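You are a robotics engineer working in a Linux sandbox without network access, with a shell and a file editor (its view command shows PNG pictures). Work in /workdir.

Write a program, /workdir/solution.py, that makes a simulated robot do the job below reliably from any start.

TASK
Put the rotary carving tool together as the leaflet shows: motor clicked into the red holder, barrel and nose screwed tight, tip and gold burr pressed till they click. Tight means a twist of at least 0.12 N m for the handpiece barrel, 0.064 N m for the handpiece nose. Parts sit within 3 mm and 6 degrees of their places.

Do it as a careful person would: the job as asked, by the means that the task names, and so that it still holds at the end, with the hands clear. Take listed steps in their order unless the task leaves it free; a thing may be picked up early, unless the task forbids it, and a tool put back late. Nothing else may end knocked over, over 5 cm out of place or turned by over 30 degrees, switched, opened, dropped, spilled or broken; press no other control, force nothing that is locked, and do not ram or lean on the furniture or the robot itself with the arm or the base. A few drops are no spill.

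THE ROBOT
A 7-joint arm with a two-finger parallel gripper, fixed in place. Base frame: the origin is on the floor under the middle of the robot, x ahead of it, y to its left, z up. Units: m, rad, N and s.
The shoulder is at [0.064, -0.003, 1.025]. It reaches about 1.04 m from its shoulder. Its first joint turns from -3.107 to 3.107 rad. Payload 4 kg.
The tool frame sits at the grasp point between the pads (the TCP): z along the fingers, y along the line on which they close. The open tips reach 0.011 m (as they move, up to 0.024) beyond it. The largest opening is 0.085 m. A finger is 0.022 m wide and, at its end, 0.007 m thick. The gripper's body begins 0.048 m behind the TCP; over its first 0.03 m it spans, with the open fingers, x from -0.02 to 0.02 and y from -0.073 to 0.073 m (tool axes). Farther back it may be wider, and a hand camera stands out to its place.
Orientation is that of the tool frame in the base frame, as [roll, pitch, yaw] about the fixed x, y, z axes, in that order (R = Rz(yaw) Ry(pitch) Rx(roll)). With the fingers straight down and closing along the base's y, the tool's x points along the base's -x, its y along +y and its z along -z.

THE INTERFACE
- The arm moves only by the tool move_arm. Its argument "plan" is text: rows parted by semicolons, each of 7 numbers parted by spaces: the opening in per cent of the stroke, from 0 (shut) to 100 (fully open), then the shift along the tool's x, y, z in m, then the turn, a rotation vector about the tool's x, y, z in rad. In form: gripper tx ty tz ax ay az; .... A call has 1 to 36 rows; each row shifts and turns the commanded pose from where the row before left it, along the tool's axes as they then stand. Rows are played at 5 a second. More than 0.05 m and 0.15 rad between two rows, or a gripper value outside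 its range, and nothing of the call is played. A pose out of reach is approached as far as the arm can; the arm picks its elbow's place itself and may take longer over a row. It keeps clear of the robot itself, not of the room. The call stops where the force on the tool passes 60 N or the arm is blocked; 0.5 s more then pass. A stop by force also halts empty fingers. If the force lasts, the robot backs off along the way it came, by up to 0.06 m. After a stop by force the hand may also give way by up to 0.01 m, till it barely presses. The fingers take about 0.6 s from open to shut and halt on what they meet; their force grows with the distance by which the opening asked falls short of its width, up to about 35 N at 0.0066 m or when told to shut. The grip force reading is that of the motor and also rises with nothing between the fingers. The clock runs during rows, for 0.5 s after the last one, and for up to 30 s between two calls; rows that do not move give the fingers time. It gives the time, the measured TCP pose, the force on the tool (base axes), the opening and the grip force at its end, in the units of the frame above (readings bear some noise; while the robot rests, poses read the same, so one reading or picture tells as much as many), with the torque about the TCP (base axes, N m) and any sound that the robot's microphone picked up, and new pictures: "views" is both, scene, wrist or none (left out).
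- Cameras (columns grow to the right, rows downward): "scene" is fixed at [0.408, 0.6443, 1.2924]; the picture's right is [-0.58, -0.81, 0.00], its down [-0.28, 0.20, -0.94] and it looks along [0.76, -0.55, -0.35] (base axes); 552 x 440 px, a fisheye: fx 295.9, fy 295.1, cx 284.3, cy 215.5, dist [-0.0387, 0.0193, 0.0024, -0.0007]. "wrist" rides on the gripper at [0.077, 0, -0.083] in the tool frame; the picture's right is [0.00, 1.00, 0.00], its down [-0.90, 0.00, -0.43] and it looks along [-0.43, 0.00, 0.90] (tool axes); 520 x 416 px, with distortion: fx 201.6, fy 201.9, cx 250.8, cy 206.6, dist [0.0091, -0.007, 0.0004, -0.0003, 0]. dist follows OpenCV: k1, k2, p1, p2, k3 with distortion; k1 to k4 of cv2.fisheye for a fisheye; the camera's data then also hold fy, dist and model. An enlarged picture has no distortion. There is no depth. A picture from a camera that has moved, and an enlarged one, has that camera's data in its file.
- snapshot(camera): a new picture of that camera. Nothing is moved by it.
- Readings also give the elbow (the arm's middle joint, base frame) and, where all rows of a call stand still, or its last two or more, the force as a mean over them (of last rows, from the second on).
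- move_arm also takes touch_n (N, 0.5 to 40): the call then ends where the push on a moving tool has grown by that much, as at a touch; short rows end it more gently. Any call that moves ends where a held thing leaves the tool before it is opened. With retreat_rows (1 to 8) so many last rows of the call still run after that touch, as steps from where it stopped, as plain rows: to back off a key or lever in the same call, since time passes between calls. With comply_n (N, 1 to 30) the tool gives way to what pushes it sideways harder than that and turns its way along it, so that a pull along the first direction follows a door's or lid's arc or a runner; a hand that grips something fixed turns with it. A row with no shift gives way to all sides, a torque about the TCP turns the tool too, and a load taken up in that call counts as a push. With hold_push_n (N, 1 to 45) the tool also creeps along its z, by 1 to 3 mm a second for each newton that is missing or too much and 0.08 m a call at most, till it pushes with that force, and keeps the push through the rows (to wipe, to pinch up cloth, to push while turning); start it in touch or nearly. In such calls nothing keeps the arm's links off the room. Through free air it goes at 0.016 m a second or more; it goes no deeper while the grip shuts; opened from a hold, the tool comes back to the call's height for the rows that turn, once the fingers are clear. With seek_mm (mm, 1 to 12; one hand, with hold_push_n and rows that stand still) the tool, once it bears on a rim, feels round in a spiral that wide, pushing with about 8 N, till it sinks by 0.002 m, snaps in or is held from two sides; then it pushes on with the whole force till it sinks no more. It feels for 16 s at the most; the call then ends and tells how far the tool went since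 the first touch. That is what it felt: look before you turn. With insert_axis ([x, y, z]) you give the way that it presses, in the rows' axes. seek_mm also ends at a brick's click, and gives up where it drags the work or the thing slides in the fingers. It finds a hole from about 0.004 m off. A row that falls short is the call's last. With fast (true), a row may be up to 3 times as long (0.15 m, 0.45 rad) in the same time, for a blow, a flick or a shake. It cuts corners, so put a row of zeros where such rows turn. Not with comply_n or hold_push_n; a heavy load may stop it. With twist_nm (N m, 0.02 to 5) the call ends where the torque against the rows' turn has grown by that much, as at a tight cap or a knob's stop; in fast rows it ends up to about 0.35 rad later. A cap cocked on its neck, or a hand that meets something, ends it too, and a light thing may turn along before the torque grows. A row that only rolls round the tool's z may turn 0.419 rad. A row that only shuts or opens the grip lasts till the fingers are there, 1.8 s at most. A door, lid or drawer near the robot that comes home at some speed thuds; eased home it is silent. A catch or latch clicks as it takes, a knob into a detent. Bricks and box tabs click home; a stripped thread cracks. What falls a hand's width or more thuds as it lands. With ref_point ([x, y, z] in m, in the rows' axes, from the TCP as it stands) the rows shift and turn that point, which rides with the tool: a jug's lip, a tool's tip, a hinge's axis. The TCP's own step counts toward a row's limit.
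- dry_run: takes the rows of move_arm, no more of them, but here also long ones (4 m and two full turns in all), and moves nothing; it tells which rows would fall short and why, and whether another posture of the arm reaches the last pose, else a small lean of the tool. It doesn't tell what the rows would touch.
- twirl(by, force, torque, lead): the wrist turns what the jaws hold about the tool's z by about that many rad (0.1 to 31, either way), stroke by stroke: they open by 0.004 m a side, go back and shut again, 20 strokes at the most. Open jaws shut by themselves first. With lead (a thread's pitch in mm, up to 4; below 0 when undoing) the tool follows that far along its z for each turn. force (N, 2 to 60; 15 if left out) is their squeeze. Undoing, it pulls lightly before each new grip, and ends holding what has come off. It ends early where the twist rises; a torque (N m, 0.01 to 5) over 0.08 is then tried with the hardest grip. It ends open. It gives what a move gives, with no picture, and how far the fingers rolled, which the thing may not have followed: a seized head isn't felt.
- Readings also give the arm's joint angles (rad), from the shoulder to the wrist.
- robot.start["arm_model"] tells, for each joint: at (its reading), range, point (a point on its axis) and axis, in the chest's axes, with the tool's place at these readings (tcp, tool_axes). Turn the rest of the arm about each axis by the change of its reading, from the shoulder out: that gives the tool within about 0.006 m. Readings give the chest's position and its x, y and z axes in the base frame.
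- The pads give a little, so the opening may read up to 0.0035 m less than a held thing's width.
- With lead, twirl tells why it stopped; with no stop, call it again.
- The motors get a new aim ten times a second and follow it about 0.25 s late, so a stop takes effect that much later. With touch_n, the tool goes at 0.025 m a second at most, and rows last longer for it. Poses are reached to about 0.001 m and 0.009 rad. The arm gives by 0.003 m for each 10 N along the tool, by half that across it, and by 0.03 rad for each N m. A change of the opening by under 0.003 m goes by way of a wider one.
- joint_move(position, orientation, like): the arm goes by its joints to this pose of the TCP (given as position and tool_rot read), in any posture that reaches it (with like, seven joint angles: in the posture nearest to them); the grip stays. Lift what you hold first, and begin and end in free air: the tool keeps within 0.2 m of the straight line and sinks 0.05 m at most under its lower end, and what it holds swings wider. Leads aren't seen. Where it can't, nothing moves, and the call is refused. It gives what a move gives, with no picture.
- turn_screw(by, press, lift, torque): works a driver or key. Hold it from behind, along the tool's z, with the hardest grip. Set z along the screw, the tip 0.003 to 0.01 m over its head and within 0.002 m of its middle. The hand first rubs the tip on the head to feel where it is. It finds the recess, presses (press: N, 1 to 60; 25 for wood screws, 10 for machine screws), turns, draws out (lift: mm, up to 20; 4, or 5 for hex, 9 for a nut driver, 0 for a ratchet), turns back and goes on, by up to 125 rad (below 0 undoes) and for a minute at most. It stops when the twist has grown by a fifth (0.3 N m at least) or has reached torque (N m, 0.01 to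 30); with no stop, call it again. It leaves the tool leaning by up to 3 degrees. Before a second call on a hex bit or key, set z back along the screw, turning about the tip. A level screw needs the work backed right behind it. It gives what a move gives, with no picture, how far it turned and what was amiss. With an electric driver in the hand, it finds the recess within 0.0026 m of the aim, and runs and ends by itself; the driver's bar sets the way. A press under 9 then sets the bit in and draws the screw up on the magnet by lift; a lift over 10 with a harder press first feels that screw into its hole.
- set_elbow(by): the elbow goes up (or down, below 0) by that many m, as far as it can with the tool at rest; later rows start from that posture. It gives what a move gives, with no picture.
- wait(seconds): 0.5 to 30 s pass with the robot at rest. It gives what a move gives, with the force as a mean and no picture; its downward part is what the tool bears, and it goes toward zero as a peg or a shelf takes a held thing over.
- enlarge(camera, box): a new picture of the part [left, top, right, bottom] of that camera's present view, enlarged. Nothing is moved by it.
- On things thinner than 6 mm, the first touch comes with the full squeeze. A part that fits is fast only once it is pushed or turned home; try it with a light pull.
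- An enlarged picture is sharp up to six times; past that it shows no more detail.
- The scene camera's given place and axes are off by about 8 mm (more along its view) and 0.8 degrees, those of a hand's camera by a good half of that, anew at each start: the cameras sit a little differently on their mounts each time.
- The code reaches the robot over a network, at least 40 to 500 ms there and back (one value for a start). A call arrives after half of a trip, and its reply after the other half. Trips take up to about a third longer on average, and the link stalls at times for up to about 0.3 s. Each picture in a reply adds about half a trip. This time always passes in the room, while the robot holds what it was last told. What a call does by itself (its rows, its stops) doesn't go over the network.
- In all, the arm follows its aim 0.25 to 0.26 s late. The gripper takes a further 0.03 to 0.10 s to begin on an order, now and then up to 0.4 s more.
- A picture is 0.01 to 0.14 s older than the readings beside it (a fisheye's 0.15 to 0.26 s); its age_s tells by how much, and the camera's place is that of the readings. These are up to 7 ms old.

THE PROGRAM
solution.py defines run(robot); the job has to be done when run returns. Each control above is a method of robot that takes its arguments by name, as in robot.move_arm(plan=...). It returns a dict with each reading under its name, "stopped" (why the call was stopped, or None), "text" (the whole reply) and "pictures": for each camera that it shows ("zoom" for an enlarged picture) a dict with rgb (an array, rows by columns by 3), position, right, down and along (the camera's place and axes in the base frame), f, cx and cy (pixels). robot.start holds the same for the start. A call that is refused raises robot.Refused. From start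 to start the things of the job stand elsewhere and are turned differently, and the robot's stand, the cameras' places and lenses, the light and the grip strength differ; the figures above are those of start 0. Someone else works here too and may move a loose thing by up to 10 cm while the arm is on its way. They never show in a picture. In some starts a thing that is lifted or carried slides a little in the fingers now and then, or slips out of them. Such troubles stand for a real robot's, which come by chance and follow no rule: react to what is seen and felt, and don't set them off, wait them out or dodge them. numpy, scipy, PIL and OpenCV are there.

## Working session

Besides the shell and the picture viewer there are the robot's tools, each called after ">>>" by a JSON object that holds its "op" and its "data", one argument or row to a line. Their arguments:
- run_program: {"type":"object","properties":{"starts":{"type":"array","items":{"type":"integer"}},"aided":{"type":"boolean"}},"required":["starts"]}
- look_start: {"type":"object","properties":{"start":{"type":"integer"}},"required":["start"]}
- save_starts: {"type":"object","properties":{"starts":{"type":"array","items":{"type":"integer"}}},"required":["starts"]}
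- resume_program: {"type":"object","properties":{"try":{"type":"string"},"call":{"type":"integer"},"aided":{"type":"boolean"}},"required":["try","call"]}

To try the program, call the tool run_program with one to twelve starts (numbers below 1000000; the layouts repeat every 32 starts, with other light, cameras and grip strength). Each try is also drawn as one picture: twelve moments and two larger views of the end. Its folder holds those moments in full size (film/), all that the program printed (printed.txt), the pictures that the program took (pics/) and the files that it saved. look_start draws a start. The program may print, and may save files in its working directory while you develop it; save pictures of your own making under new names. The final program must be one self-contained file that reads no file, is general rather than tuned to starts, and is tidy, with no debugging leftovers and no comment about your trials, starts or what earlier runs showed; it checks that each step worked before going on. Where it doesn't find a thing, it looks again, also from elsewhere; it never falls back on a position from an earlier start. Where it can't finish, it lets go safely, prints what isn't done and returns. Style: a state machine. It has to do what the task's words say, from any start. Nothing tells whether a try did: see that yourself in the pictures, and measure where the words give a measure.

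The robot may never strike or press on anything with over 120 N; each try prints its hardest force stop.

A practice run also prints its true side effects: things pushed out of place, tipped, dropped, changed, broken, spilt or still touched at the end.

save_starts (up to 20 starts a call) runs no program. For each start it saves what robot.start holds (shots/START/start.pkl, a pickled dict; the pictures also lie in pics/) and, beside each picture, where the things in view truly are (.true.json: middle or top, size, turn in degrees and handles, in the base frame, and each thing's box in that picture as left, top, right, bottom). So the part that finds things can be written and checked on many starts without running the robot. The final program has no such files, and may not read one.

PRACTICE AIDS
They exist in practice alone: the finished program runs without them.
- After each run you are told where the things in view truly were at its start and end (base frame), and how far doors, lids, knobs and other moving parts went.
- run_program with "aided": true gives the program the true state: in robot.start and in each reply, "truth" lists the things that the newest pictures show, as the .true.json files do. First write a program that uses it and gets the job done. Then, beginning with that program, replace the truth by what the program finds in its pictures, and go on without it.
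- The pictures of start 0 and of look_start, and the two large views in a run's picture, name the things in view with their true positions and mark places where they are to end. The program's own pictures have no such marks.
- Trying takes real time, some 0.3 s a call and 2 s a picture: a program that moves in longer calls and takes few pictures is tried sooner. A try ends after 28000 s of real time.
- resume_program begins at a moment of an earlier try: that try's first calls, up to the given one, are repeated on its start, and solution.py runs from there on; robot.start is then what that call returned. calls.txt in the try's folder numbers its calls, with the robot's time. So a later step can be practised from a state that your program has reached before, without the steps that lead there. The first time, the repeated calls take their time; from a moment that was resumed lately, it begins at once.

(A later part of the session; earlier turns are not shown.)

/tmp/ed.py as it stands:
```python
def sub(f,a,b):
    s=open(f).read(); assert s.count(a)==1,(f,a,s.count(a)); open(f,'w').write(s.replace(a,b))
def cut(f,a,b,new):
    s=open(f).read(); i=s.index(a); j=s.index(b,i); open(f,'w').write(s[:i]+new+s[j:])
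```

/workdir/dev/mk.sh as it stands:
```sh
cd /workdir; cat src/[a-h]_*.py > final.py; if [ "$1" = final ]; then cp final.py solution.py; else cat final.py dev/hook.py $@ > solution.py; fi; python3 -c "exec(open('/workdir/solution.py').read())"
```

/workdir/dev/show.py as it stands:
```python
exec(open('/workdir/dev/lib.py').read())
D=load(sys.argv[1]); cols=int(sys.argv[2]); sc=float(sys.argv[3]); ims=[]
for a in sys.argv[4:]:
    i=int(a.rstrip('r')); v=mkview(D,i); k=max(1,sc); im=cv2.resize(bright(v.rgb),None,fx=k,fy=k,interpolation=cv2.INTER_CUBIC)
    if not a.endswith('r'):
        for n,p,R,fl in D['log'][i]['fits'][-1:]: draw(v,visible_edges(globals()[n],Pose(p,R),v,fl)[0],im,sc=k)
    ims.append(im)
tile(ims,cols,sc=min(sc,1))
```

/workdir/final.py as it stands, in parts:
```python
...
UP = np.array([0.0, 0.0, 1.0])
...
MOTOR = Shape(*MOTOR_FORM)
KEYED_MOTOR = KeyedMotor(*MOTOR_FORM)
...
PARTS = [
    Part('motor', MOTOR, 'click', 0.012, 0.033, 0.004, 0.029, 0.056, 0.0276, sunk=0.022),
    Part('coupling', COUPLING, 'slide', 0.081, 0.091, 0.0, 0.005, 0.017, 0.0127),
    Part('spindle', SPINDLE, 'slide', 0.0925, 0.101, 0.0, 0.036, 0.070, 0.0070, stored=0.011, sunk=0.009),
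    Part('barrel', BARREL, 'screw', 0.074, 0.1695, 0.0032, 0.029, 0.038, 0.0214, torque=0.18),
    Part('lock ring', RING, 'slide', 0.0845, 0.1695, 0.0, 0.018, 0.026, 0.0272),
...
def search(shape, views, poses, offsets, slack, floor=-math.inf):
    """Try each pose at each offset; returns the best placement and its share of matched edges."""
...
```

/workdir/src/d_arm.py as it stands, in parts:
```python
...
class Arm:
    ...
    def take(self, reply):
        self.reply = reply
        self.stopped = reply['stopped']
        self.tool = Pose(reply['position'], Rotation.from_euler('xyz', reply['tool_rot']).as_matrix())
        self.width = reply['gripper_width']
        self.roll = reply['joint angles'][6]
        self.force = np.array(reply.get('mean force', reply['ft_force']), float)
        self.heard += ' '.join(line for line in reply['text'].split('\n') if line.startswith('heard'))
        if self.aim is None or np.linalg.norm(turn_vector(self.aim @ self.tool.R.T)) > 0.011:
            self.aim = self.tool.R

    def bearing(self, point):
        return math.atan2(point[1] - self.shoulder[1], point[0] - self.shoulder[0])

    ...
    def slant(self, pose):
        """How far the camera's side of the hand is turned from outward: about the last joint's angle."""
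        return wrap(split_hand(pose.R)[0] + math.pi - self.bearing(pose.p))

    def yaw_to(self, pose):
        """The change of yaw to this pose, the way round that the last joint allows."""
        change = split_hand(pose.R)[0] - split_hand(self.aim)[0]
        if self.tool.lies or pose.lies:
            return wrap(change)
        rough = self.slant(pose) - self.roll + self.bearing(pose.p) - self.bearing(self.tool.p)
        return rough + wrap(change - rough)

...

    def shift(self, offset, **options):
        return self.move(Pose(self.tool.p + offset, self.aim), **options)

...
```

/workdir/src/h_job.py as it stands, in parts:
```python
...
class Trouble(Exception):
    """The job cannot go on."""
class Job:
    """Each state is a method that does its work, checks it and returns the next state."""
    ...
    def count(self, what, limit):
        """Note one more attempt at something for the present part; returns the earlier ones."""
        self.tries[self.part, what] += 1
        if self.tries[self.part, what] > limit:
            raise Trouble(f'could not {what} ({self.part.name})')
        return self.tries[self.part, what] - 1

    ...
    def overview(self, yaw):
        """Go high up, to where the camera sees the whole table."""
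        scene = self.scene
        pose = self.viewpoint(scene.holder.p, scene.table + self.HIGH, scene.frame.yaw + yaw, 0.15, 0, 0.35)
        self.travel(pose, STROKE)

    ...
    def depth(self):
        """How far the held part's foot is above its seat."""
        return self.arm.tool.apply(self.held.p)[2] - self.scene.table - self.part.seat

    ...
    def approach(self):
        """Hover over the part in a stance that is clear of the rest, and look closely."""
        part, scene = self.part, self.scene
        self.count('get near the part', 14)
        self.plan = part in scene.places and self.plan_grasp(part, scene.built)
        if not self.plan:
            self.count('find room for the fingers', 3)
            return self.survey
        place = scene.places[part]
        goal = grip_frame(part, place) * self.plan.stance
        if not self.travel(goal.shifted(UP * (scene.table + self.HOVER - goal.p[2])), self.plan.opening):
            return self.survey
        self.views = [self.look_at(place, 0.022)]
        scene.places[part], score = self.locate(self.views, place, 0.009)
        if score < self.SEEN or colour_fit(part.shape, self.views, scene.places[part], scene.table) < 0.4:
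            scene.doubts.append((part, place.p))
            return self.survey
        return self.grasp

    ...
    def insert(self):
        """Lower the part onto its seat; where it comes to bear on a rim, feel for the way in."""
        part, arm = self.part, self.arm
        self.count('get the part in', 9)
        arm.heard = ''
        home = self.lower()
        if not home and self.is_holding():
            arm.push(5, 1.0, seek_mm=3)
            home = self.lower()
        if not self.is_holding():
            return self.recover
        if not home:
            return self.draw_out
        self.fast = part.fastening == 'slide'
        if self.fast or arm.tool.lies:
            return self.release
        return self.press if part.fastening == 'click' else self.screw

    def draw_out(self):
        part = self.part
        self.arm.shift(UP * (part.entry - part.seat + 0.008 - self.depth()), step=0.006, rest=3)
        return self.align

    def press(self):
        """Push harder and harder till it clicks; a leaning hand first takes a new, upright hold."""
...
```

```bash
cd /workdir && grep -E "^[A-Z]" runs/036_start4/log.txt | cut -c1-150 | awk '{print}' | sed -n '1,200p' | grep -n -E "motor|lock ring" | sed -n '8,62p'; grep -h "fit.*RING" runs/036_start5/log.txt | cut -c1-200 | tail -9
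```

```text
8:GRASP motor t=117 tool [568.9 172.9 867.8] j [ 0.07  0.76 -0.46  1.42  0.35  1.04  2.11] elb 1.33 w 0.0441 table 0.7401 stance [ 0.   0.  18.6] lean 0
9:RECOVER motor t=138 tool [569.5 172.8 842.8] j [ 0.34  1.14 -0.14  0.72  0.21  1.79  2.27] elb 1.20 w 0.0396 table 0.7401
10:SURVEY motor t=140 tool [569.8 172.9 843.8] j [ 0.34  1.14 -0.14  0.71  0.21  1.79  2.26] elb 1.20 w 0.0439 table 0.7401
11:HUNT motor t=159 tool [ 576.    75.5 1049.9] j [ 0.72  0.64  1.22  1.32 -0.74  1.53 -1.82] elb 1.36 w 0.0850 table 0.7401
12:HUNT motor t=220 tool [580.3 180.3 909.3] j [ 0.27  0.69 -0.1   1.31  0.07  1.15  2.76] elb 1.35 w 0.0850 table 0.7401
13:MAKE_ROOM motor t=220 tool [580.3 180.3 909.3] j [ 0.27  0.69 -0.1   1.31  0.07  1.15  2.76] elb 1.35 w 0.0850 table 0.7401
14:APPROACH motor t=220 tool [580.3 180.3 909.3] j [ 0.27  0.69 -0.1   1.31  0.07  1.15  2.76] elb 1.35 w 0.0850 table 0.7401
15:GRASP motor t=257 tool [617.2 175.8 867.5] j [ 0.59  0.85  0.58  1.24 -0.47  1.19  0.34] elb 1.30 w 0.0439 table 0.7401 stance [28.    0.   14.71] lea
16:LIFT motor t=274 tool [617.1 175.1 768.6] j [ 0.57  0.98  0.53  1.32 -0.54  0.99  0.39] elb 1.25 w 0.0274 table 0.7401
17:CARRY motor t=276 tool [617.9 175.9 792.1] j [ 0.57  0.95  0.55  1.3  -0.52  1.03  0.38] elb 1.27 w 0.0274 table 0.7401
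18:SET_DOWN motor t=276 tool [617.9 175.9 792.1] j [ 0.57  0.95  0.55  1.3  -0.52  1.03  0.38] elb 1.27 w 0.0274 table 0.7401
19:MAKE_ROOM motor t=298 tool [536.8 225.8 767.8] j [ 0.84  0.94  0.72  1.57 -0.73  0.93 -0.49] elb 1.27 w 0.0429 table 0.7401
20:APPROACH motor t=298 tool [536.8 225.8 767.8] j [ 0.84  0.94  0.72  1.57 -0.73  0.93 -0.49] elb 1.27 w 0.0429 table 0.7401
21:GRASP motor t=323 tool [536.4 226.3 868.8] j [ 0.88  0.79  0.79  1.49 -0.6   1.12 -0.59] elb 1.32 w 0.0429 table 0.7401 stance [28.   -0.   14.71] lea
22:LIFT motor t=336 tool [535.6 224.8 768.4] j [ 0.84  0.93  0.71  1.57 -0.72  0.92 -0.5 ] elb 1.27 w 0.0272 table 0.7401
23:CARRY motor t=339 tool [534.8 226.4 793.9] j [ 0.85  0.89  0.73  1.56 -0.69  0.96 -0.53] elb 1.28 w 0.0272 table 0.7401
24:ALIGN motor t=350 tool [567.   87.2 845. ] j [ 1.68  1.92  1.32  2.03 -0.23  0.21 -1.77] elb 0.87 w 0.0272 table 0.7401
25:INSERT motor t=361 tool [568.5  88.2 837.6] j [ 1.68  1.95  1.32  2.01 -0.24  0.23 -1.78] elb 0.87 w 0.0272 table 0.7401
26:RELEASE motor t=364 tool [568.2  88.7 813.9] j [ 1.7   2.    1.29  1.97 -0.27  0.27 -1.81] elb 0.84 w 0.0272 table 0.7401
27:INSPECT motor t=369 tool [569.   87.1 825.3] j [ 1.68  1.97  1.3   1.99 -0.26  0.24 -1.79] elb 0.86 w 0.0430 table 0.7401
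28:VERIFY motor t=380 tool [579.   79.  817.3] j [ 0.31  0.76  0.28  1.54 -0.25  0.88 -0.62] elb 1.33 w 0.0605 table 0.7401
59:APPROACH lock ring t=686 tool [579.6  80.7 879.8] j [ 0.25  0.66  0.17  1.48 -0.13  1.01 -0.62] elb 1.35 w 0.0600 table 0.7401
60:GRASP lock ring t=694 tool [409.2 -85.8 870.1] j [-0.07  0.37  0.22  2.06 -0.12  0.72 -0.16] elb 1.42 w 0.0429 table 0.7401 stance [ 0.    0.   18.63]
61:RECOVER lock ring t=713 tool [407.4 -89.4 832.1] j [-1.18  0.59 -0.84  2.51 -0.41 -0.21  0.41] elb 1.38 w 0.0391 table 0.7401
62:SURVEY lock ring t=714 tool [407.4 -89.  831.6] j [-1.18  0.59 -0.84  2.51 -0.41 -0.21  0.41] elb 1.38 w 0.0434 table 0.7401
63:HUNT lock ring t=739 tool [ 573.5   83.  1050.2] j [-2.63 -0.46 -2.57  1.31 -0.19  1.29  2.77] elb 1.40 w 0.0852 table 0.7401
64:HUNT lock ring t=777 tool [407.5 -71.9 949.2] j [-2.49 -1.09 -1.18  1.92 -0.98  1.73 -1.64] elb 1.21 w 0.0852 table 0.7401
65:MAKE_ROOM lock ring t=777 tool [407.5 -71.9 949.2] j [-2.49 -1.09 -1.18  1.92 -0.98  1.73 -1.64] elb 1.21 w 0.0852 table 0.7401
66:APPROACH lock ring t=777 tool [407.5 -71.9 949.2] j [-2.49 -1.09 -1.18  1.92 -0.98  1.73 -1.64] elb 1.21 w 0.0852 table 0.7401
67:GRASP lock ring t=800 tool [457.6 -85.4 869. ] j [-2.67 -0.72 -2.    1.89 -0.76  1.04  0.98] elb 1.34 w 0.0429 table 0.7401 stance [-5.    0.   14.63]
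68:LIFT lock ring t=815 tool [457.7 -82.7 767.4] j [-2.78 -0.88 -2.19  1.98 -0.99  0.84  1.16] elb 1.29 w 0.0266 table 0.7401
69:CARRY lock ring t=818 tool [458.2 -81.8 791.9] j [-2.75 -0.84 -2.14  1.96 -0.93  0.89  1.11] elb 1.30 w 0.0266 table 0.7401
70:SET_DOWN lock ring t=818 tool [458.2 -81.8 791.9] j [-2.75 -0.84 -2.14  1.96 -0.93  0.89  1.11] elb 1.30 w 0.0266 table 0.7401
71:MAKE_ROOM lock ring t=847 tool [438.7 179.  765.5] j [-2.02 -1.07 -1.92  1.92 -1.17  1.1  -0.08] elb 1.22 w 0.0437 table 0.7401
72:APPROACH lock ring t=847 tool [438.7 179.  765.5] j [-2.02 -1.07 -1.92  1.92 -1.17  1.1  -0.08] elb 1.22 w 0.0437 table 0.7401
73:GRASP lock ring t=860 tool [426.3 184.4 868.7] j [-2.27 -0.54 -2.49  1.88 -0.41  0.86  2.46] elb 1.38 w 0.0437 table 0.7401 stance [ 7.    0.   14.63]
74:LIFT lock ring t=872 tool [428.9 186.7 768.9] j [-2.37 -0.73 -2.62  1.96 -0.61  0.62  2.6 ] elb 1.33 w 0.0267 table 0.7401
75:CARRY lock ring t=874 tool [428.1 186.7 793.4] j [-2.35 -0.68 -2.59  1.94 -0.55  0.67  2.55] elb 1.35 w 0.0267 table 0.7401
76:ALIGN lock ring t=888 tool [573.7  73.5 956.9] j [-3.06 -1.01 -2.22  2.08 -1.85  2.05  2.74] elb 1.24 w 0.0267 table 0.7401
77:INSERT lock ring t=901 tool [575.1  73.9 945.9] j [-3.06 -1.04 -2.23  2.08 -1.86  2.05  2.75] elb 1.24 w 0.0267 table 0.7401
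78:DRAW_OUT lock ring t=942 tool [578.   77.9 898.5] j [-3.07 -1.15 -2.29  2.07 -1.93  2.06  2.82] elb 1.19 w 0.0267 table 0.7401
79:ALIGN lock ring t=946 tool [579.9  84.1 948.1] j [-3.03 -1.03 -2.23  2.08 -1.89  2.04  2.73] elb 1.24 w 0.0267 table 0.7401
80:INSERT lock ring t=959 tool [572.1  70.9 950.1] j [-3.06 -1.02 -2.22  2.09 -1.85  2.05  2.75] elb 1.24 w 0.0267 table 0.7401
81:DRAW_OUT lock ring t=992 tool [577.5  79.2 896.3] j [-3.06 -1.15 -2.28  2.08 -1.94  2.06  2.82] elb 1.19 w 0.0267 table 0.7401
82:ALIGN lock ring t=996 tool [579.2  82.9 952.7] j [-3.02 -1.02 -2.21  2.09 -1.89  2.04  2.72] elb 1.24 w 0.0267 table 0.7401
83:INSERT lock ring t=1009 tool [570.4  69.7 951.1] j [-3.06 -1.02 -2.22  2.1  -1.85  2.05  2.76] elb 1.24 w 0.0267 table 0.7401
84:DRAW_OUT lock ring t=1043 tool [577.3  79.8 896.3] j [-3.06 -1.15 -2.28  2.09 -1.95  2.06  2.83] elb 1.19 w 0.0267 table 0.7401
85:ALIGN lock ring t=1046 tool [578.   84.2 952.8] j [-3.03 -1.01 -2.23  2.1  -1.89  2.03  2.72] elb 1.24 w 0.0267 table 0.7401
86:INSERT lock ring t=1060 tool [571.3  70.2 950. ] j [-3.06 -1.03 -2.21  2.11 -1.86  2.06  2.75] elb 1.24 w 0.0267 table 0.7401
87:DRAW_OUT lock ring t=1096 tool [577.6  80.  898.7] j [-3.06 -1.15 -2.29  2.09 -1.95  2.06  2.82] elb 1.19 w 0.0267 table 0.7401
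88:ALIGN lock ring t=1099 tool [579.5  84.4 951.4] j [-3.03 -1.02 -2.23  2.1  -1.9   2.03  2.72] elb 1.24 w 0.0267 table 0.7401
89:INSERT lock ring t=1113 tool [572.2  70.7 950.4] j [-3.06 -1.02 -2.22  2.11 -1.86  2.05  2.74] elb 1.24 w 0.0267 table 0.7401
90:DRAW_OUT lock ring t=1148 tool [578.   79.7 896.5] j [-3.07 -1.15 -2.3   2.09 -1.95  2.06  2.82] elb 1.19 w 0.0267 table 0.7401
91:ALIGN lock ring t=1151 tool [577.9  84.7 952.4] j [-3.02 -1.01 -2.23  2.11 -1.9   2.03  2.72] elb 1.24 w 0.0267 table 0.7401
92:INSERT lock ring t=1164 tool [571.9  71.  950.4] j [-3.06 -1.02 -2.23  2.1  -1.86  2.05  2.75] elb 1.24 w 0.0267 table 0.7401
      fit 41 RING moved(tool) [0.07 0.15 0.  ] tilt [-0. -0.] rel holder [-107.     37.66   -0.  ] score 0.47 | true err [-1.03 -0.4  -0.5 ] tilt 0 dyaw 21.2
      fit 42 RING moved(tool) [-0.24 -0.19 -0.  ] tilt [-0.    0.02] rel holder [-107.21   36.79    0.  ] score 0.45 | true err [-1.25 -0.27 -0.5 ] tilt 0 dyaw 21.2
      fit 48 RING moved(tool) [ 0.26 -0.18 -0.  ] tilt [-55.45  14.44] rel holder [-147.76   52.65   13.5 ] score 0.53 | true err [ 0.17  0.25 -0.5 ] tilt 90 dyaw -0.4
      fit 49 RING moved(tool) [ 0.25 -0.31 -0.  ] tilt [-55.55  14.07] rel holder [-148.01   52.71   13.5 ] score 0.49 | true err [-0.1  0.2 -0.5] tilt 90 dyaw 0.1
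      fit 50 RING moved(tool) [0.01 0.08 0.  ] tilt [-55.25  15.18] rel holder [-147.59   52.06   13.5 ] score 0.45 | true err [ 0.39 -0.16 -0.5 ] tilt 90 dyaw 2.0
      fit 51 RING moved(tool) [ 0.04 -0.01 -0.15] tilt [0.29 0.37] rel holder [ -0.46   0.04 180.96] score 0.55 | true err [ 0.58  0.07 -0.54] tilt 0 dyaw 8.5
      fit 51 RING moved(tool) [ 0.02  0.   -0.11] tilt [0.3  0.37] rel holder [ -0.43   0.07 180.93] score 0.55 | true err [ 0.61  0.1  -0.57] tilt 0 dyaw 8.5
      fit 51 RING moved(tool) [ 1.81  0.01 -1.1 ] tilt [0.28 0.39] rel holder [ -0.29   0.23 180.76] score 0.55 | true err [ 0.74  0.27 -0.74] tilt 0 dyaw 8.5
      fit 52 RING moved(tool) [-0.01  0.06  0.21] tilt [ 0.04 -0.02] rel holder [ 0.04 -0.04 85.69] score 0.37 | true err [ 0.02 -0.11  1.19] tilt 0 dyaw -14.1
```

```bash
cd /workdir && python3 - <<'E'
import glob,re,numpy as np
np.set_printoptions(suppress=True,precision=2,linewidth=200)
for f in sorted(glob.glob('runs/02[2-9]*/log.txt')+glob.glob('runs/03*/log.txt')):
    t=open(f).read()
    J=np.array([np.array(m.split(),float) for m in re.findall(r'^[A-Z].* j \[([^\]]*)\]',t,re.M)])
    E=np.array(re.findall(r' elb (\S+)',t),float)
    if len(J)<5: continue
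    if J[:,1].min()<0.25 or np.abs(J[:,0]).max()>1.5 or J[:,5].min()<0.3 or J[:,5].max()>1.9 or E.min()<1.1:
        print(f[5:-8],'j1 %.2f j2min %.2f j3 %.2f j6 %.2f..%.2f j7 %.2f elb %.2f'%(np.abs(J[:,0]).max(),J[:,1].min(),np.abs(J[:,2]).max(),J[:,5].min(),J[:,5].max(),np.abs(J[:,6]).max(),E.min()), 'DROP' in open(f.replace('log','printed')).read())
print(len(glob.glob('runs/02[2-9]*/log.txt')+glob.glob('runs/03*/log.txt')))
E
python3 dev/show.py 036_start5 3 1.3 45r 46r 47r 48r 49r 51r
```

```text
022_start11 j1 0.46 j2min 0.32 j3 0.79 j6 0.15..1.78 j7 2.61 elb 1.19 False
022_start15 j1 0.67 j2min 0.21 j3 1.00 j6 0.49..1.49 j7 2.67 elb 1.18 False
022_start17 j1 1.12 j2min 0.18 j3 1.44 j6 0.56..1.72 j7 2.82 elb 1.19 False
023_start20 j1 0.86 j2min 0.21 j3 1.13 j6 0.49..1.48 j7 2.74 elb 1.26 False
023_start25 j1 0.95 j2min 0.25 j3 1.50 j6 0.60..1.84 j7 3.05 elb 1.09 False
023_start27 j1 0.54 j2min 0.15 j3 1.24 j6 0.59..1.62 j7 2.81 elb 1.14 False
023_start29 j1 0.89 j2min 0.26 j3 1.72 j6 0.61..1.82 j7 3.06 elb 1.08 False
027_start19 j1 1.25 j2min 0.26 j3 1.47 j6 -1.61..1.79 j7 2.86 elb 1.12 True
030_start0 j1 0.89 j2min 0.24 j3 1.34 j6 0.67..1.88 j7 2.88 elb 1.23 True
030_start3 j1 1.27 j2min 0.18 j3 1.75 j6 0.45..1.99 j7 2.86 elb 1.15 True
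030_start5 j1 1.06 j2min 0.19 j3 1.69 j6 0.56..1.77 j7 2.88 elb 1.14 True
030_start6 j1 0.68 j2min 0.20 j3 1.04 j6 0.46..1.62 j7 2.54 elb 1.19 True
032_start2 j1 0.60 j2min 0.26 j3 1.81 j6 0.89..1.81 j7 3.06 elb 1.08 True
032_start4 j1 1.26 j2min 0.29 j3 1.00 j6 0.33..1.75 j7 2.60 elb 1.08 True
032_start6 j1 1.03 j2min 0.42 j3 1.04 j6 0.62..1.54 j7 2.69 elb 1.03 True
032_start8 j1 1.10 j2min 0.26 j3 1.55 j6 0.56..1.65 j7 2.90 elb 1.09 True
033_start10 j1 0.77 j2min 0.26 j3 1.35 j6 0.81..2.05 j7 2.86 elb 1.03 True
033_start15 j1 0.67 j2min 0.21 j3 0.99 j6 0.79..1.49 j7 2.67 elb 1.24 False
033_start2 j1 0.59 j2min 0.26 j3 1.13 j6 0.00..1.58 j7 2.72 elb 1.29 True
035_start16 j1 0.68 j2min 0.18 j3 1.48 j6 0.72..1.70 j7 2.76 elb 1.25 True
035_start3 j1 0.74 j2min 0.25 j3 1.48 j6 0.29..1.51 j7 2.86 elb 1.24 True
035_start5 j1 0.81 j2min 0.19 j3 1.47 j6 0.48..1.62 j7 2.90 elb 1.20 True
036_start0 j1 0.89 j2min 0.24 j3 1.35 j6 1.11..1.96 j7 2.91 elb 1.14 True
036_start4 j1 3.07 j2min -1.16 j3 2.62 j6 -0.21..2.07 j7 2.83 elb 0.84 True
036_start5 j1 1.31 j2min 0.19 j3 1.47 j6 -0.07..1.61 j7 2.90 elb 0.97 True
036_start6 j1 0.95 j2min 0.39 j3 1.04 j6 -0.01..1.76 j7 2.83 elb 1.08 True
65
```

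View /tmp/v.png

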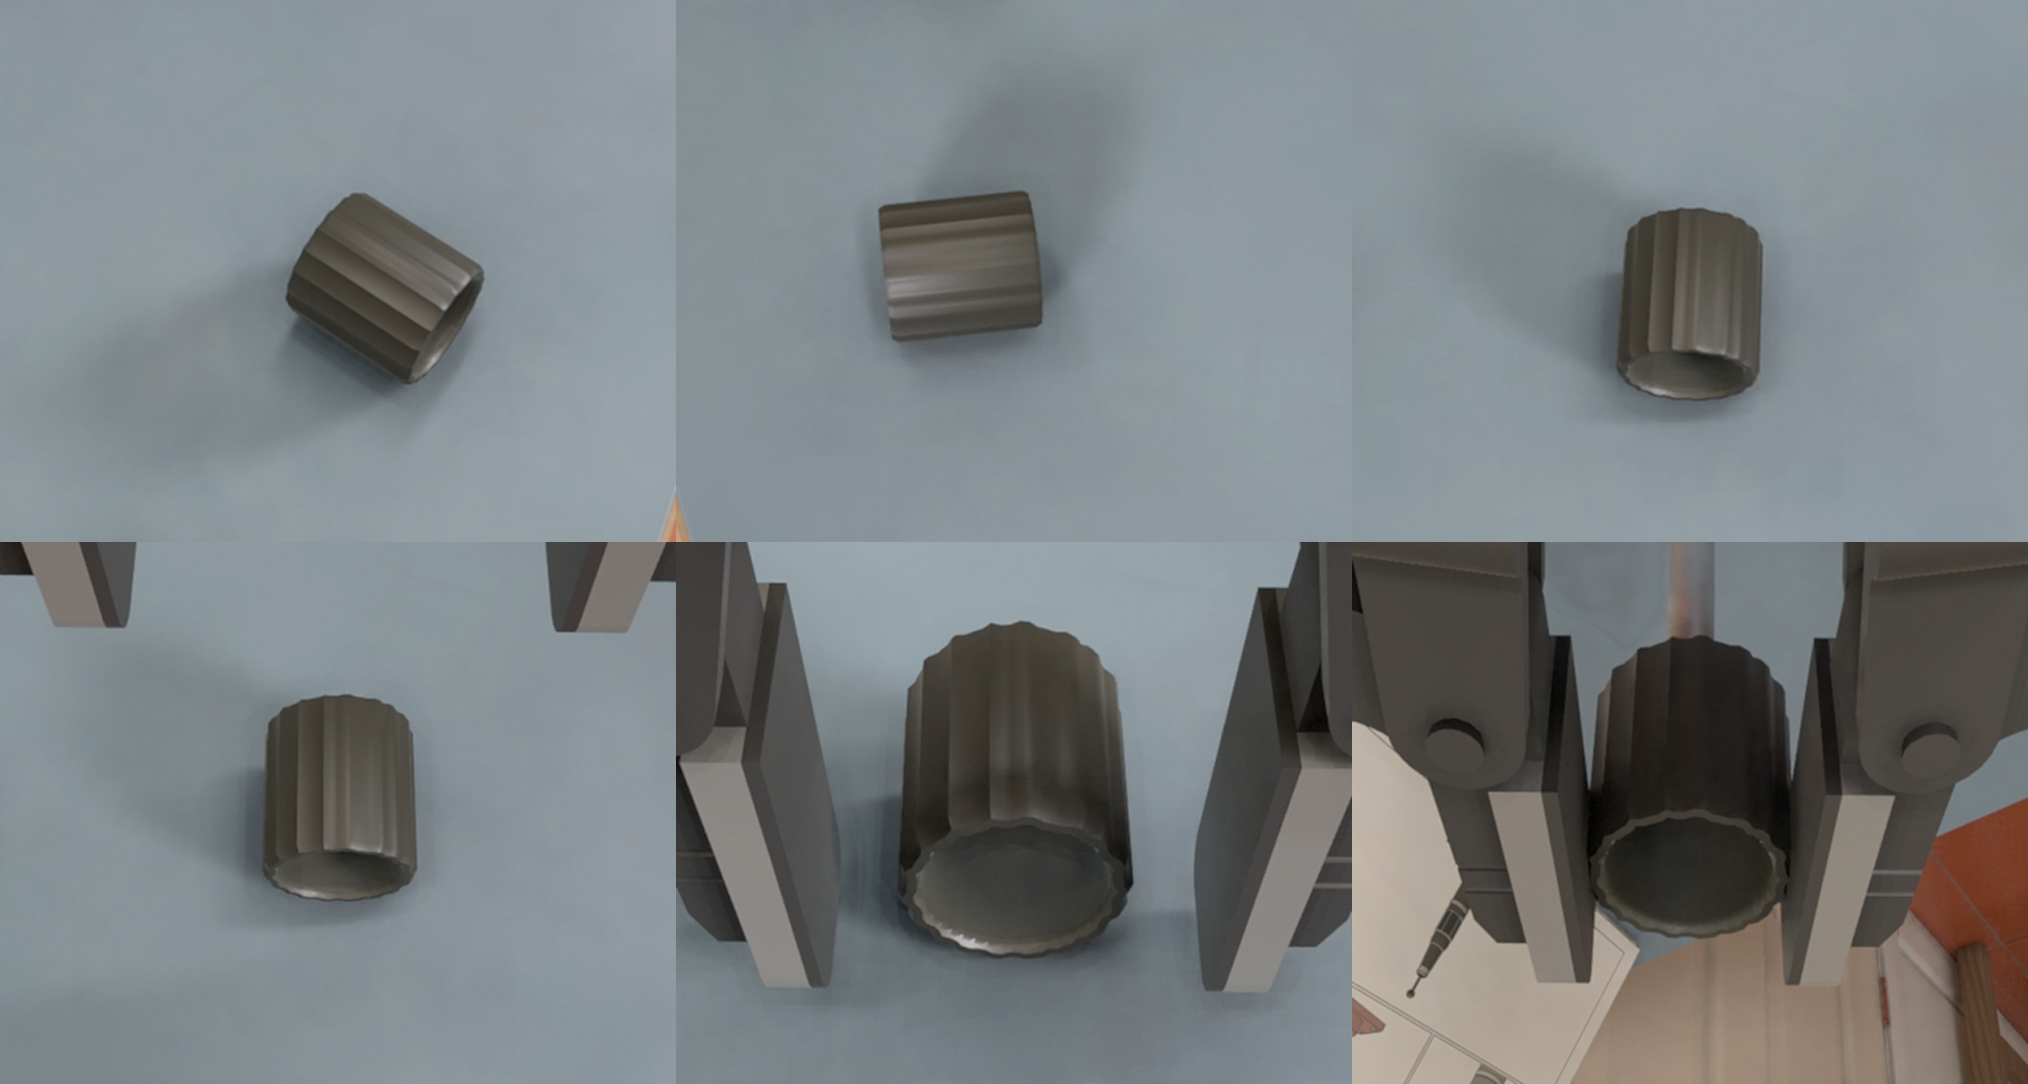

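```bash
cd /workdir && python3 - <<'E'
exec(open('/tmp/ed.py').read())
f='src/d_arm.py'
sub(f,"""        self.roll = reply['joint angles'][6]
""","""        self.joints = reply['joint angles']
""")
sub(f,"self.slant(pose) - self.roll +","self.slant(pose) - self.joints[6] +")
sub(f,'''    def shift(self, offset''','''    def is_flipped(self):
        """Whether the shoulder or the wrist is bent the other way, where joints soon meet their ends."""
        return min(self.joints[1], self.joints[5]) < 0

    def unflip(self):
        """Take the usual posture at the present pose of the tool, which must be in free air."""
        usual = [self.bearing(self.tool.p), 0.6, 0.0, 1.3, 0.0, 1.2, self.slant(self.tool)]
        with contextlib.suppress(self.robot.Refused):
            self.take(self.robot.joint_move(position=self.reply['position'],
                                            orientation=self.reply['tool_rot'], like=usual))

    def shift(self, offset''')
f='src/h_job.py'
sub(f,'''        self.count('get near the part', 14)
''','''        self.count('get near the part', 14)
        if self.arm.is_flipped():
            self.overview(-0.4)
            self.arm.unflip()
''')
sub(f,'''    def draw_out(self):
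        part = self.part
        self.arm.shift(UP * (part.entry - part.seat + 0.008 - self.depth()), step=0.006, rest=3)
        return self.align
''','''    def draw_out(self):
        """Take the part off the stack to line it up anew; every third time, also for a new hold."""
        part = self.part
        self.arm.shift(UP * (part.entry - part.seat + 0.008 - self.depth()), step=0.006, rest=3)
        return self.set_down if self.count('get the part in', 8) % 3 == 2 else self.align
''')
sub(f,'''        self.count('get the part in', 9)
''','')
E
cat > /tmp/flip.py <<'E'
_mr = Job.make_room
def _make(self):
    if not self.tries['flip']:
        self.tries['flip'] = 1; a = self.arm; self.overview(-0.4)
        like = [[-2.6, -0.5, -2.6, 1.3, -0.2, 1.3, 2.7], [0.1, 0.6, 0, 1.3, 3.0, -1.2, -0.4]][int(abs(self.eye.mount.p[1]) * 1e9) % 2]
        a.take(self.robot.joint_move(position=a.reply['position'], orientation=a.reply['tool_rot'], like=like))
        print('flipped', a.joints, a.reply['t'], a.stopped)
        self.overview(-0.4); a.unflip(); print('unflipped', a.joints, a.reply['t'], a.stopped)
        a.take(self.robot.joint_move(position=a.reply['position'], orientation=a.reply['tool_rot'], like=like))
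    return _mr(self)
Job.make_room = _make
_ap = Job.approach
def _app(self):
    if self.part is PARTS[1]: print(self.arm.joints); raise Trouble('enough')
    return _ap(self)
Job.approach = _app
E
sh dev/mk.sh /tmp/flip.py; grep -n "\.roll" src/* dev/hook.py
```

```text
(no output)
```

>>> {"op": "run_program", "data": {
  "starts": [4,7,18],
  "aided": true
}}

```text
start 4: the program ran to its end; ended at 241 s after 96 calls; force stops 0; side effects: none; picture: runs/037_start4/film.png
truly, at the start (base frame, m): drive coupling middle [0.514, 0.125, 0.75], turned 133.0 degrees; collet spindle middle [0.584, -0.027, 0.789], turned -118.0 degrees; ribbed lock ring middle [0.409, -0.088, 0.755], turned -44.0 degrees; handpiece motor middle [0.57, 0.173, 0.779], turned -111.0 degrees; handpiece barrel middle [0.521, 0.04, 0.764], turned 177.0 degrees; handpiece nose middle [0.687, 0.141, 0.765], turned 4.0 degrees; nose tip middle [0.39, 0.06, 0.745], turned 109.0 degrees; burr block middle [0.565, -0.063, 0.75], turned -118.0 degrees; black plug middle [0.65, -0.39, 0.747], turned -90.0 degrees
truly, at the end (base frame, m): drive coupling middle [0.514, 0.125, 0.75], turned 133.0 degrees; collet spindle middle [0.584, -0.027, 0.789], turned -118.0 degrees; ribbed lock ring middle [0.409, -0.088, 0.755], turned -44.0 degrees; handpiece motor middle [0.58, 0.08, 0.792], turned -152.0 degrees; handpiece barrel middle [0.521, 0.04, 0.764], turned 177.0 degrees; handpiece nose middle [0.687, 0.141, 0.765], turned 4.0 degrees; nose tip middle [0.39, 0.06, 0.745], turned 109.0 degrees; gold ball burr middle [0.546, -0.098, 0.77], turned -118.0 degrees; blue taper burr middle [0.565, -0.063, 0.771], turned -118.0 degrees; burr block middle [0.565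, -0.063, 0.75], turned -118.0 degrees; carving tool leaflet middle [0.909, 0.07, 0.873], turned -87.0 degrees
flipped [0.457, 0.426, 0.389, 1.335, 3.054, -1.274, -0.487] 123.5 None
unflipped [0.103, 0.429, -0.168, 1.309, 0.166, 1.29, 2.452] 138.0 None
[0.157, 0.754, 0.009, 1.527, -0.009, 0.859, 1.843]
Stopped: enough. Not done: coupling, spindle, barrel, lock ring, nose, tip, gold burr
|motor * pre. cpu 47

start 7: the program ran to its end; ended at 230 s after 109 calls; force stops 0; side effects: none; picture: runs/037_start7/film.png
truly, at the start (base frame, m): drive coupling middle [0.601, 0.001, 0.75], turned 12.0 degrees; collet spindle middle [0.787, -0.017, 0.789], turned -90.0 degrees; ribbed lock ring middle [0.586, 0.075, 0.755], turned -82.0 degrees; handpiece motor middle [0.77, 0.17, 0.779], turned 130.0 degrees; handpiece barrel middle [0.559, 0.284, 0.764], turned 136.0 degrees; handpiece nose middle [0.709, 0.18, 0.765], turned -50.0 degrees; nose tip middle [0.639, 0.098, 0.745], turned -68.0 degrees; gold ball burr middle [0.787, -0.097, 0.77], turned -90.0 degrees; blue taper burr middle [0.787, -0.057, 0.771], turned -90.0 degrees; burr block middle [0.787, -0.057, 0.75], turned -90.0 degrees
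truly, at the end (base frame, m): drive coupling middle [0.601, 0.001, 0.75], turned 12.0 degrees; collet spindle middle [0.787, -0.017, 0.789], turned -90.0 degrees; ribbed lock ring middle [0.586, 0.075, 0.755], turned -82.0 degrees; handpiece motor middle [0.73, 0.08, 0.792], turned 90.0 degrees; handpiece barrel middle [0.559, 0.284, 0.764], turned 136.0 degrees; handpiece nose middle [0.709, 0.18, 0.765], turned -50.0 degrees; nose tip middle [0.639, 0.098, 0.745], turned -68.0 degrees; gold ball burr middle [0.787, -0.097, 0.77], turned -90.0 degrees; blue taper burr middle [0.787, -0.057, 0.771], turned -90.0 degrees; burr block middle [0.787, -0.057, 0.75], turned -90.0 degrees; carving tool leaflet middle [1.014, 0.061, 0.873], turned -89.0 degrees
flipped [-2.876, -0.887, -2.55, 0.522, -0.41, 1.66, 2.772] 107.8 None
unflipped [-2.869, -0.88, -2.546, 0.539, -0.408, 1.649, 2.773] 110.2 None
[0.049, 1.107, -0.215, 0.766, 0.199, 1.283, 1.78]
Stopped: enough. Not done: coupling, spindle, barrel, lock ring, nose, tip, gold burr
|motor * SEEK dra ali ins SEEK pre. ins pre. cpu 47

start 18: the program ran to its end; ended at 208 s after 82 calls; force stops 0; side effects: none; picture: runs/037_start18/film.png
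truly, at the start (base frame, m): drive coupling middle [0.498, -0.049, 0.75], turned 4.0 degrees; collet spindle middle [0.683, -0.044, 0.789], turned -125.0 degrees; ribbed lock ring middle [0.44, 0.144, 0.755], turned -93.0 degrees; handpiece motor middle [0.497, 0.029, 0.779], turned 72.0 degrees; handpiece barrel middle [0.404, 0.195, 0.764], turned 164.0 degrees; handpiece nose middle [0.508, -0.098, 0.765], turned 6.0 degrees; nose tip middle [0.71, 0.128, 0.745], turned 58.0 degrees; gold ball burr middle [0.637, -0.109, 0.77], turned -125.0 degrees
truly, at the end (base frame, m): drive coupling middle [0.498, -0.049, 0.75], turned 4.0 degrees; collet spindle middle [0.683, -0.044, 0.789], turned -125.0 degrees; ribbed lock ring middle [0.44, 0.144, 0.755], turned -93.0 degrees; handpiece motor middle [0.58, 0.03, 0.792], turned 29.0 degrees; handpiece barrel middle [0.404, 0.195, 0.764], turned 164.0 degrees; handpiece nose middle [0.508, -0.098, 0.765], turned 6.0 degrees; nose tip middle [0.71, 0.128, 0.745], turned 58.0 degrees; gold ball burr middle [0.637, -0.109, 0.77], turned -125.0 degrees; blue taper burr middle [0.66, -0.076, 0.771], turned -125.0 degrees; burr block middle [0.66, -0.076, 0.75], turned -125.0 degrees; carving tool leaflet middle [0.879, 0.048, 0.873], turned -94.0 degrees
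flipped [-2.677, -0.449, -2.475, 1.356, -0.25, 1.281, 2.929] 118.1 None
unflipped [0.012, 0.396, -0.126, 1.361, 0.12, 1.26, 2.585] 128.9 None
[0.084, 0.744, 0.052, 1.55, -0.054, 0.853, 1.936]
Stopped: enough. Not done: coupling, spindle, barrel, lock ring, nose, tip, gold burr
|motor * pre. cpu 46
```

```bash
cd /workdir && grep -A50 "^GRASP motor" runs/037_start7/log.txt | cut -c1-230 | head -48; echo; grep -A26 "^GRASP motor" runs/035_start5/log.txt | cut -c1-230
```

```text
GRASP motor t=135 tool [770.5 170.1 867.9] j [ 0.22  1.14 -0.25  0.55  0.34  1.36  2.35] elb 1.20 w 0.0445 table 0.7401 stance [ 0.89 -0.41 20.05] lean 0.16 0.0436 True
      play 19 {'touch_n': 4} went [ -0.3   2.7 -71.5] F [ 0.03 -0.04 -0.19] w 0.0445  
      fit 13 KEYED_MOTOR moved(tool) [-0.14  0.05  0.02] tilt [ 0. -0.] rel holder [40.08 90.08  0.  ] score 0.61 | true err [0.05 0.29 0.56] tilt 0 dyaw 1.2
      fit 14 KEYED_MOTOR moved(tool) [-0.13 -0.02  0.02] tilt [-0.13 -0.29] rel holder [40.38 91.02  0.  ] score 0.59 | true err [ 0.27  1.04 -0.43] tilt 0 dyaw 2.7
LIFT motor t=145 tool [771.3 169.9 794. ] j [ 0.21  1.2  -0.24  0.65  0.35  1.2   2.31] elb 1.18 w 0.0276 table 0.7401
CARRY motor t=147 tool [771.6 169.7 818.6] j [ 0.21  1.18 -0.25  0.62  0.35  1.25  2.32] elb 1.19 w 0.0276 table 0.7401
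ALIGN motor t=153 tool [729.8  79.2 839.7] j [ 0.14  1.04 -0.13  0.83  0.27  1.25  1.68] elb 1.24 w 0.0276 table 0.7401
      fit 16 KEYED_MOTOR moved(tool) [ 0.09 -0.19 -0.03] tilt [ 0.27 -0.46] rel holder [-0.52  0.89 45.73] score 0.56 | true err [ 0.65 -0.21  0.29] tilt 0 dyaw 2.1
      fit 16 KEYED_MOTOR moved(tool) [ 0.12 -0.18 -0.13] tilt [ 0.23 -0.4 ] rel holder [-0.53  0.93 45.83] score 0.56 | true err [ 0.61 -0.12  0.39] tilt 0 dyaw 2.1
      HELD 16 motor moved [ 0.09 -0.19 -0.03] turned [0.3  0.12 0.83] score 0.62 true slide [ 0.49 -0.6   0.2 ] tilt 0
INSERT motor t=155 tool [729.9  78.8 830. ] j [ 0.14  1.05 -0.12  0.85  0.28  1.22  1.68] elb 1.23 w 0.0276 table 0.7401
      play 12 {'hold_push_n': 6} went [ 0.5  0.3 -5.8] F [-1.78 -0.14  3.88] w 0.0276 foot [ 0.45  0.42 18.22]  
      play 10 {'hold_push_n': 6} went [0. 0. 0.] F [-2.03 -0.13  4.68] w 0.0276 foot [ 0.35  0.38 18.22]  
      play 5 {'hold_push_n': 5, 'seek_mm': 3} went [ 0.  -0.3 -6.5] F [-2.2  -0.05  2.98] w 0.0276 foot [ 0.29  0.35 11.73] stopped in row 5: it sank and bears again, or is held from two sides; the commanded pose is now the measur
      play 8 {'hold_push_n': 6} went [ 0.   0.  -1.1] F [-1.69 -0.1   4.04] w 0.0276 foot [ 0.29  0.35 10.63]  
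      play 8 {'hold_push_n': 6} went [-0.1 -0.1 -0.4] F [-1.92  0.07  4.69] w 0.0276 foot [ 0.19  0.25 10.23]  
DRAW_OUT motor t=169 tool [730.3  78.7 816.2] j [ 0.14  1.07 -0.13  0.86  0.28  1.2   1.68] elb 1.23 w 0.0276 table 0.7401
ALIGN motor t=171 tool [730.6  78.9 831.6] j [ 0.14  1.05 -0.13  0.84  0.28  1.23  1.68] elb 1.23 w 0.0276 table 0.7401
      fit 18 KEYED_MOTOR moved(tool) [-0.05  0.05 -0.03] tilt [-0.05 -0.28] rel holder [ 0.56  0.43 37.66] score 0.55 | true err [0.51 0.45 0.22] tilt 0 dyaw 1.7
      fit 18 KEYED_MOTOR moved(tool) [-0.05  0.06 -0.14] tilt [-0.1  -0.19] rel holder [ 0.57  0.45 37.77] score 0.55 | true err [0.48 0.53 0.33] tilt 0 dyaw 1.7
      HELD 18 motor moved [-0.05  0.05 -0.03] turned [-0.07 -0.06 -0.08] score 0.60 true slide [-0.19 -0.63  0.22] tilt 0
INSERT motor t=181 tool [729.9  78.2 830.7] j [ 0.14  1.05 -0.13  0.85  0.28  1.22  1.68] elb 1.24 w 0.0276 table 0.7401
      play 12 {'hold_push_n': 6} went [ 0.3  0.5 -7.4] F [-0.9   0.2   3.65] w 0.0276 foot [ 0.35  0.31 17.36]  
      play 10 {'hold_push_n': 6} went [ 0.1  0.  -2.2] F [-0.53  0.3   4.4 ] w 0.0276 foot [ 0.45  0.31 15.16]  
      play 9 {'hold_push_n': 6} went [ 0.1  0.2 -1.4] F [-0.14  0.41  4.02] w 0.0276 foot [ 0.55  0.51 13.76]  
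      play 9 {'hold_push_n': 6} went [-0.1  0.  -1.8] F [-0.34  0.36  4.16] w 0.0276 foot [ 0.45  0.51 11.96]  
      play 8 {'hold_push_n': 6} went [ 0.  -0.1 -0.9] F [-0.54  0.53  4.34] w 0.0276 foot [ 0.45  0.41 11.06]  
      play 5 {'hold_push_n': 5, 'seek_mm': 3} went [-0.5 -0.2 -5. ] F [-0.16  0.91  3.18] w 0.0276 foot [0.44 0.26 6.07] stopped in row 5: it sank and bears again, or is held from two sides; the commanded pose is now the measured 
      play 6 {'hold_push_n': 6} went [ 0.1  0.3 -1.2] F [-0.55  0.06  3.71] w 0.0276 foot [0.54 0.56 4.87]  
      play 6 {'hold_push_n': 6} went [ 0.3 -0.2 -0.6] F [-0.91  0.06  4.15] w 0.0276 foot [0.84 0.36 4.27]  
PRESS motor t=204 tool [730.2  78.7 810.2] j [ 0.14  1.06 -0.13  0.9   0.29  1.15  1.67] elb 1.23 w 0.0276 table 0.7401
RELEASE motor t=204 tool [730.2  78.7 810.2] j [ 0.14  1.06 -0.13  0.9   0.29  1.15  1.67] elb 1.23 w 0.0276 table 0.7401
      play 6 {'hold_push_n': 1} went [ 0.   0.  -0.2] F [0.6  0.24 0.33] w 0.0276 foot [0.84 0.36 4.07]  
VERIFY motor t=210 tool [729.6  78.6 822. ] j [ 0.13  1.04 -0.13  0.89  0.29  1.18  1.68] elb 1.24 w 0.0604 table 0.7401
      fit 19 MOTOR moved(tool) [ 0.06 -0.1  -0.39] tilt [0.   0.08] rel holder [ 0.25  0.07 13.38] score 0.61 | true err [ 0.23  0.35 -0.06] tilt 0 dyaw -0.1
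      STACK motor [0.25 0.07 1.38] score 0.63 fast False
INSERT motor t=214 tool [730.3  80.1 806.7] j [ 0.05  1.12 -0.21  0.77  0.2   1.27  1.78] elb 1.21 w 0.0278 table 0.7401
      play 5 {'hold_push_n': 6} went [ 0.  -0.1 -1.3] F [-2.55 -0.53  4.4 ] w 0.0278 foot [ 0.26 -0.02  0.08]  heard: snap
PRESS motor t=215 tool [730.3  80.  805.4] j [ 0.05  1.12 -0.21  0.78  0.2   1.26  1.78] elb 1.21 w 0.0278 table 0.7401
RELEASE motor t=215 tool [730.3  80.  805.4] j [ 0.05  1.12 -0.21  0.78  0.2   1.26  1.78] elb 1.21 w 0.0278 table 0.7401
      play 6 {'hold_push_n': 1} went [ 0.  -0.1  0. ] F [-0.69 -0.21  1.57] w 0.0278 foot [ 0.26 -0.12  0.08]  
VERIFY motor t=222 tool [730.2  79.8 817.3] j [ 0.05  1.11 -0.21  0.77  0.2   1.28  1.78] elb 1.21 w 0.0607 table 0.7401
      fit 20 MOTOR moved(tool) [-0.22 -0.18 -0.  ] tilt [0.08 0.06] rel holder [ 0.32  0.13 12.2 ] score 0.62 | true err [ 0.36  0.39 -0.23] tilt 0 dyaw -0.1
      STACK motor [0.32 0.13 0.2 ] score 0.63 fast True

GRASP motor t=109 tool [498.4  65.4 867.7] j [ 0.22  0.52  0.11  1.79 -0.07  0.83  2.63] elb 1.39 w 0.0437 table 0.7400 stance [ 0.   0.  18.6] lean 0.00 0.0436 True
      play 19 {'touch_n': 4} went [ -0.2  -0.1 -71.9] F [ 0.05  0.18 -0.12] w 0.0437  
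      fit 13 KEYED_MOTOR moved(tool) [-0.03  0.19  0.  ] tilt [ 0. -0.] rel holder [-130.77   86.45    0.  ] score 0.58 | true err [0.18 0.4  0.5 ] tilt 0 dyaw 2.2
      fit 14 KEYED_MOTOR moved(tool) [-0.1   0.16  0.  ] tilt [-0.03 -0.08] rel holder [-129.92   86.75    0.  ] score 0.60 | true err [1.01 0.64 0.5 ] tilt 0 dyaw 2.9
CARRY motor t=120 tool [499.5  66.4 792.2] j [ 0.21  0.66  0.09  1.85 -0.1   0.63  2.65] elb 1.36 w 0.0272 table 0.7400
ALIGN motor t=128 tool [628.7 -20.7 838.3] j [ 0.03  0.8   0.13  1.34 -0.12  1.    2.72] elb 1.31 w 0.0272 table 0.7400
      fit 16 KEYED_MOTOR moved(tool) [ 0.25 -0.16  0.01] tilt [ 0.19 -0.17] rel holder [-0.93 -0.33 46.09] score 0.57 | true err [ 1.15 -0.49 -0.41] tilt 0 dyaw 2.6
      fit 16 KEYED_MOTOR moved(tool) [ 0.43 -0.37 -0.12] tilt [ 0.31 -0.05] rel holder [-1.19 -0.41 46.22] score 0.58 | true err [ 0.97 -0.5  -0.28] tilt 0 dyaw 1.3
      HELD 16 motor moved [ 0.25 -0.16  0.01] turned [0.16 0.24 0.25] score 0.63 true slide [ 1.32 -0.22 -0.4 ] tilt 0
INSERT motor t=131 tool [629.9 -20.3 827.8] j [ 0.03  0.82  0.13  1.34 -0.12  0.98  2.72] elb 1.31 w 0.0272 table 0.7400
      play 12 {'hold_push_n': 6} went [ 0.2  0.1 -5.8] F [-1.74  0.23  3.6 ] w 0.0272 foot [ 0.52  0.26 17.79]  
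      play 10 {'hold_push_n': 6} went [0. 0. 0.] F [-2.11  0.11  4.99] w 0.0272 foot [ 0.52  0.26 17.79]  
      play 5 {'hold_push_n': 5, 'seek_mm': 3} went [-0.5  0.9 -8.1] F [-1.34 -0.67  3.3 ] w 0.0272 foot [ 0.82 -0.05  9.7 ] stopped in row 5: it sank and bears again, or is held from two sides; the commanded pose is now the measur
      play 7 {'hold_push_n': 6} went [ 0.   0.  -0.9] F [-0.97 -0.36  3.72] w 0.0272 foot [ 0.82 -0.05  8.8 ]  
DRAW_OUT motor t=146 tool [629.6 -19.3 813. ] j [ 0.04  0.83  0.12  1.38 -0.09  0.92  2.7 ] elb 1.31 w 0.0272 table 0.7400
ALIGN motor t=148 tool [629.9 -18.9 829.5] j [ 0.04  0.81  0.12  1.36 -0.08  0.96  2.69] elb 1.31 w 0.0272 table 0.7400
      fit 18 KEYED_MOTOR moved(tool) [-0.14 -0.16 -0.02] tilt [-0.19  0.9 ] rel holder [ 0.68  0.42 37.32] score 0.61 | true err [ 0.49 -0.01 -0.19] tilt 1 dyaw 1.1
      fit 18 KEYED_MOTOR moved(tool) [-0.03 -0.14 -0.22] tilt [-0.26  0.92] rel holder [ 0.59  0.5  37.52] score 0.61 | true err [0.36 0.09 0.01] tilt 1 dyaw 1.1
      HELD 18 motor moved [ 0.36 -0.16 -0.02] turned [0.14 0.49 0.84] score 0.63 true slide [ 0.44 -0.32 -0.22] tilt 1
INSERT motor t=153 tool [629.4 -20.3 827.9] j [ 0.02  0.81  0.11  1.36 -0.09  0.96  2.72] elb 1.31 w 0.0272 table 0.7400
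      play 12 {'hold_push_n': 6} went [  0.4   0.2 -23.9] F [ 0.44 -0.19  0.51] w 0.0272 foot [ 0.46  0.04 -0.19]  heard: snap
PRESS motor t=156 tool [629.8 -20.1 804. ] j [ 0.02  0.85  0.1   1.37 -0.09  0.91  2.72] elb 1.31 w 0.0272 table 0.7400
RELEASE motor t=156 tool [629.8 -20.1 804. ] j [ 0.02  0.85  0.1   1.37 -0.09  0.91  2.72] elb 1.31 w 0.0272 table 0.7400
      play 6 {'hold_push_n': 1} went [0. 0. 0.] F [2.24 0.46 0.59] w 0.0272 foot [ 0.46  0.04 -0.19]  
VERIFY motor t=163 tool [629.2 -20.  816.5] j [ 0.02  0.83  0.1   1.37 -0.09  0.93  2.71] elb 1.31 w 0.0609 table 0.7400
      fit 19 MOTOR moved(tool) [-0.13 -0.17  0.2 ] tilt [0.17 0.09] rel holder [ 0.03  0.19 12.4 ] score 0.58 | true err [ 0.1  0.2 -0.1] tilt 0 dyaw 0.9
      STACK motor [0.03 0.19 0.4 ] score 0.61 fast True
```

```bash
cd /workdir && python3 - <<'E'
import glob,re,numpy as np,collections
np.set_printoptions(suppress=True,precision=2,linewidth=200)
S=collections.defaultdict(list)
for f in sorted(glob.glob('runs/02[2-9]*/log.txt')+glob.glob('runs/03*/log.txt')):
    st='';k=0
    for l in open(f):
        if l[0]!=' ': st=l.split()[0];k=0
        m=re.search(r'fit \d+ (KEYED_MOTOR|MOTOR).*tilt (\d+) dyaw (\S+)',l)
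        if m and int(m.group(2))<5: k+=1; S[st,k].append(float(m.group(3)))
for k,v in S.items(): print(k,len(v),'%.2f %.2f'%(np.mean(v),np.std(v)),np.histogram(v,np.arange(-4.5,5))[0])
E
```

```text
('APPROACH', 1) 76 1.04 1.18 [ 0  0  3  2 15 26 21  9  0]
('GRASP', 1) 76 1.02 1.05 [ 0  0  0  6 15 28 20  7  0]
('ALIGN', 1) 62 1.00 0.93 [ 0  0  0  5 10 24 21  2  0]
('ALIGN', 2) 62 0.99 0.94 [ 0  0  0  4 11 26 19  2  0]
('VERIFY', 1) 60 0.97 0.93 [ 0  0  0  4 14 21 21  0  0]
('GRASP', 2) 64 1.32 1.39 [ 0  1  1  4 13 13 19 10  3]
```

```bash
cd /workdir && sh dev/mk.sh
```

```text
(no output)
```

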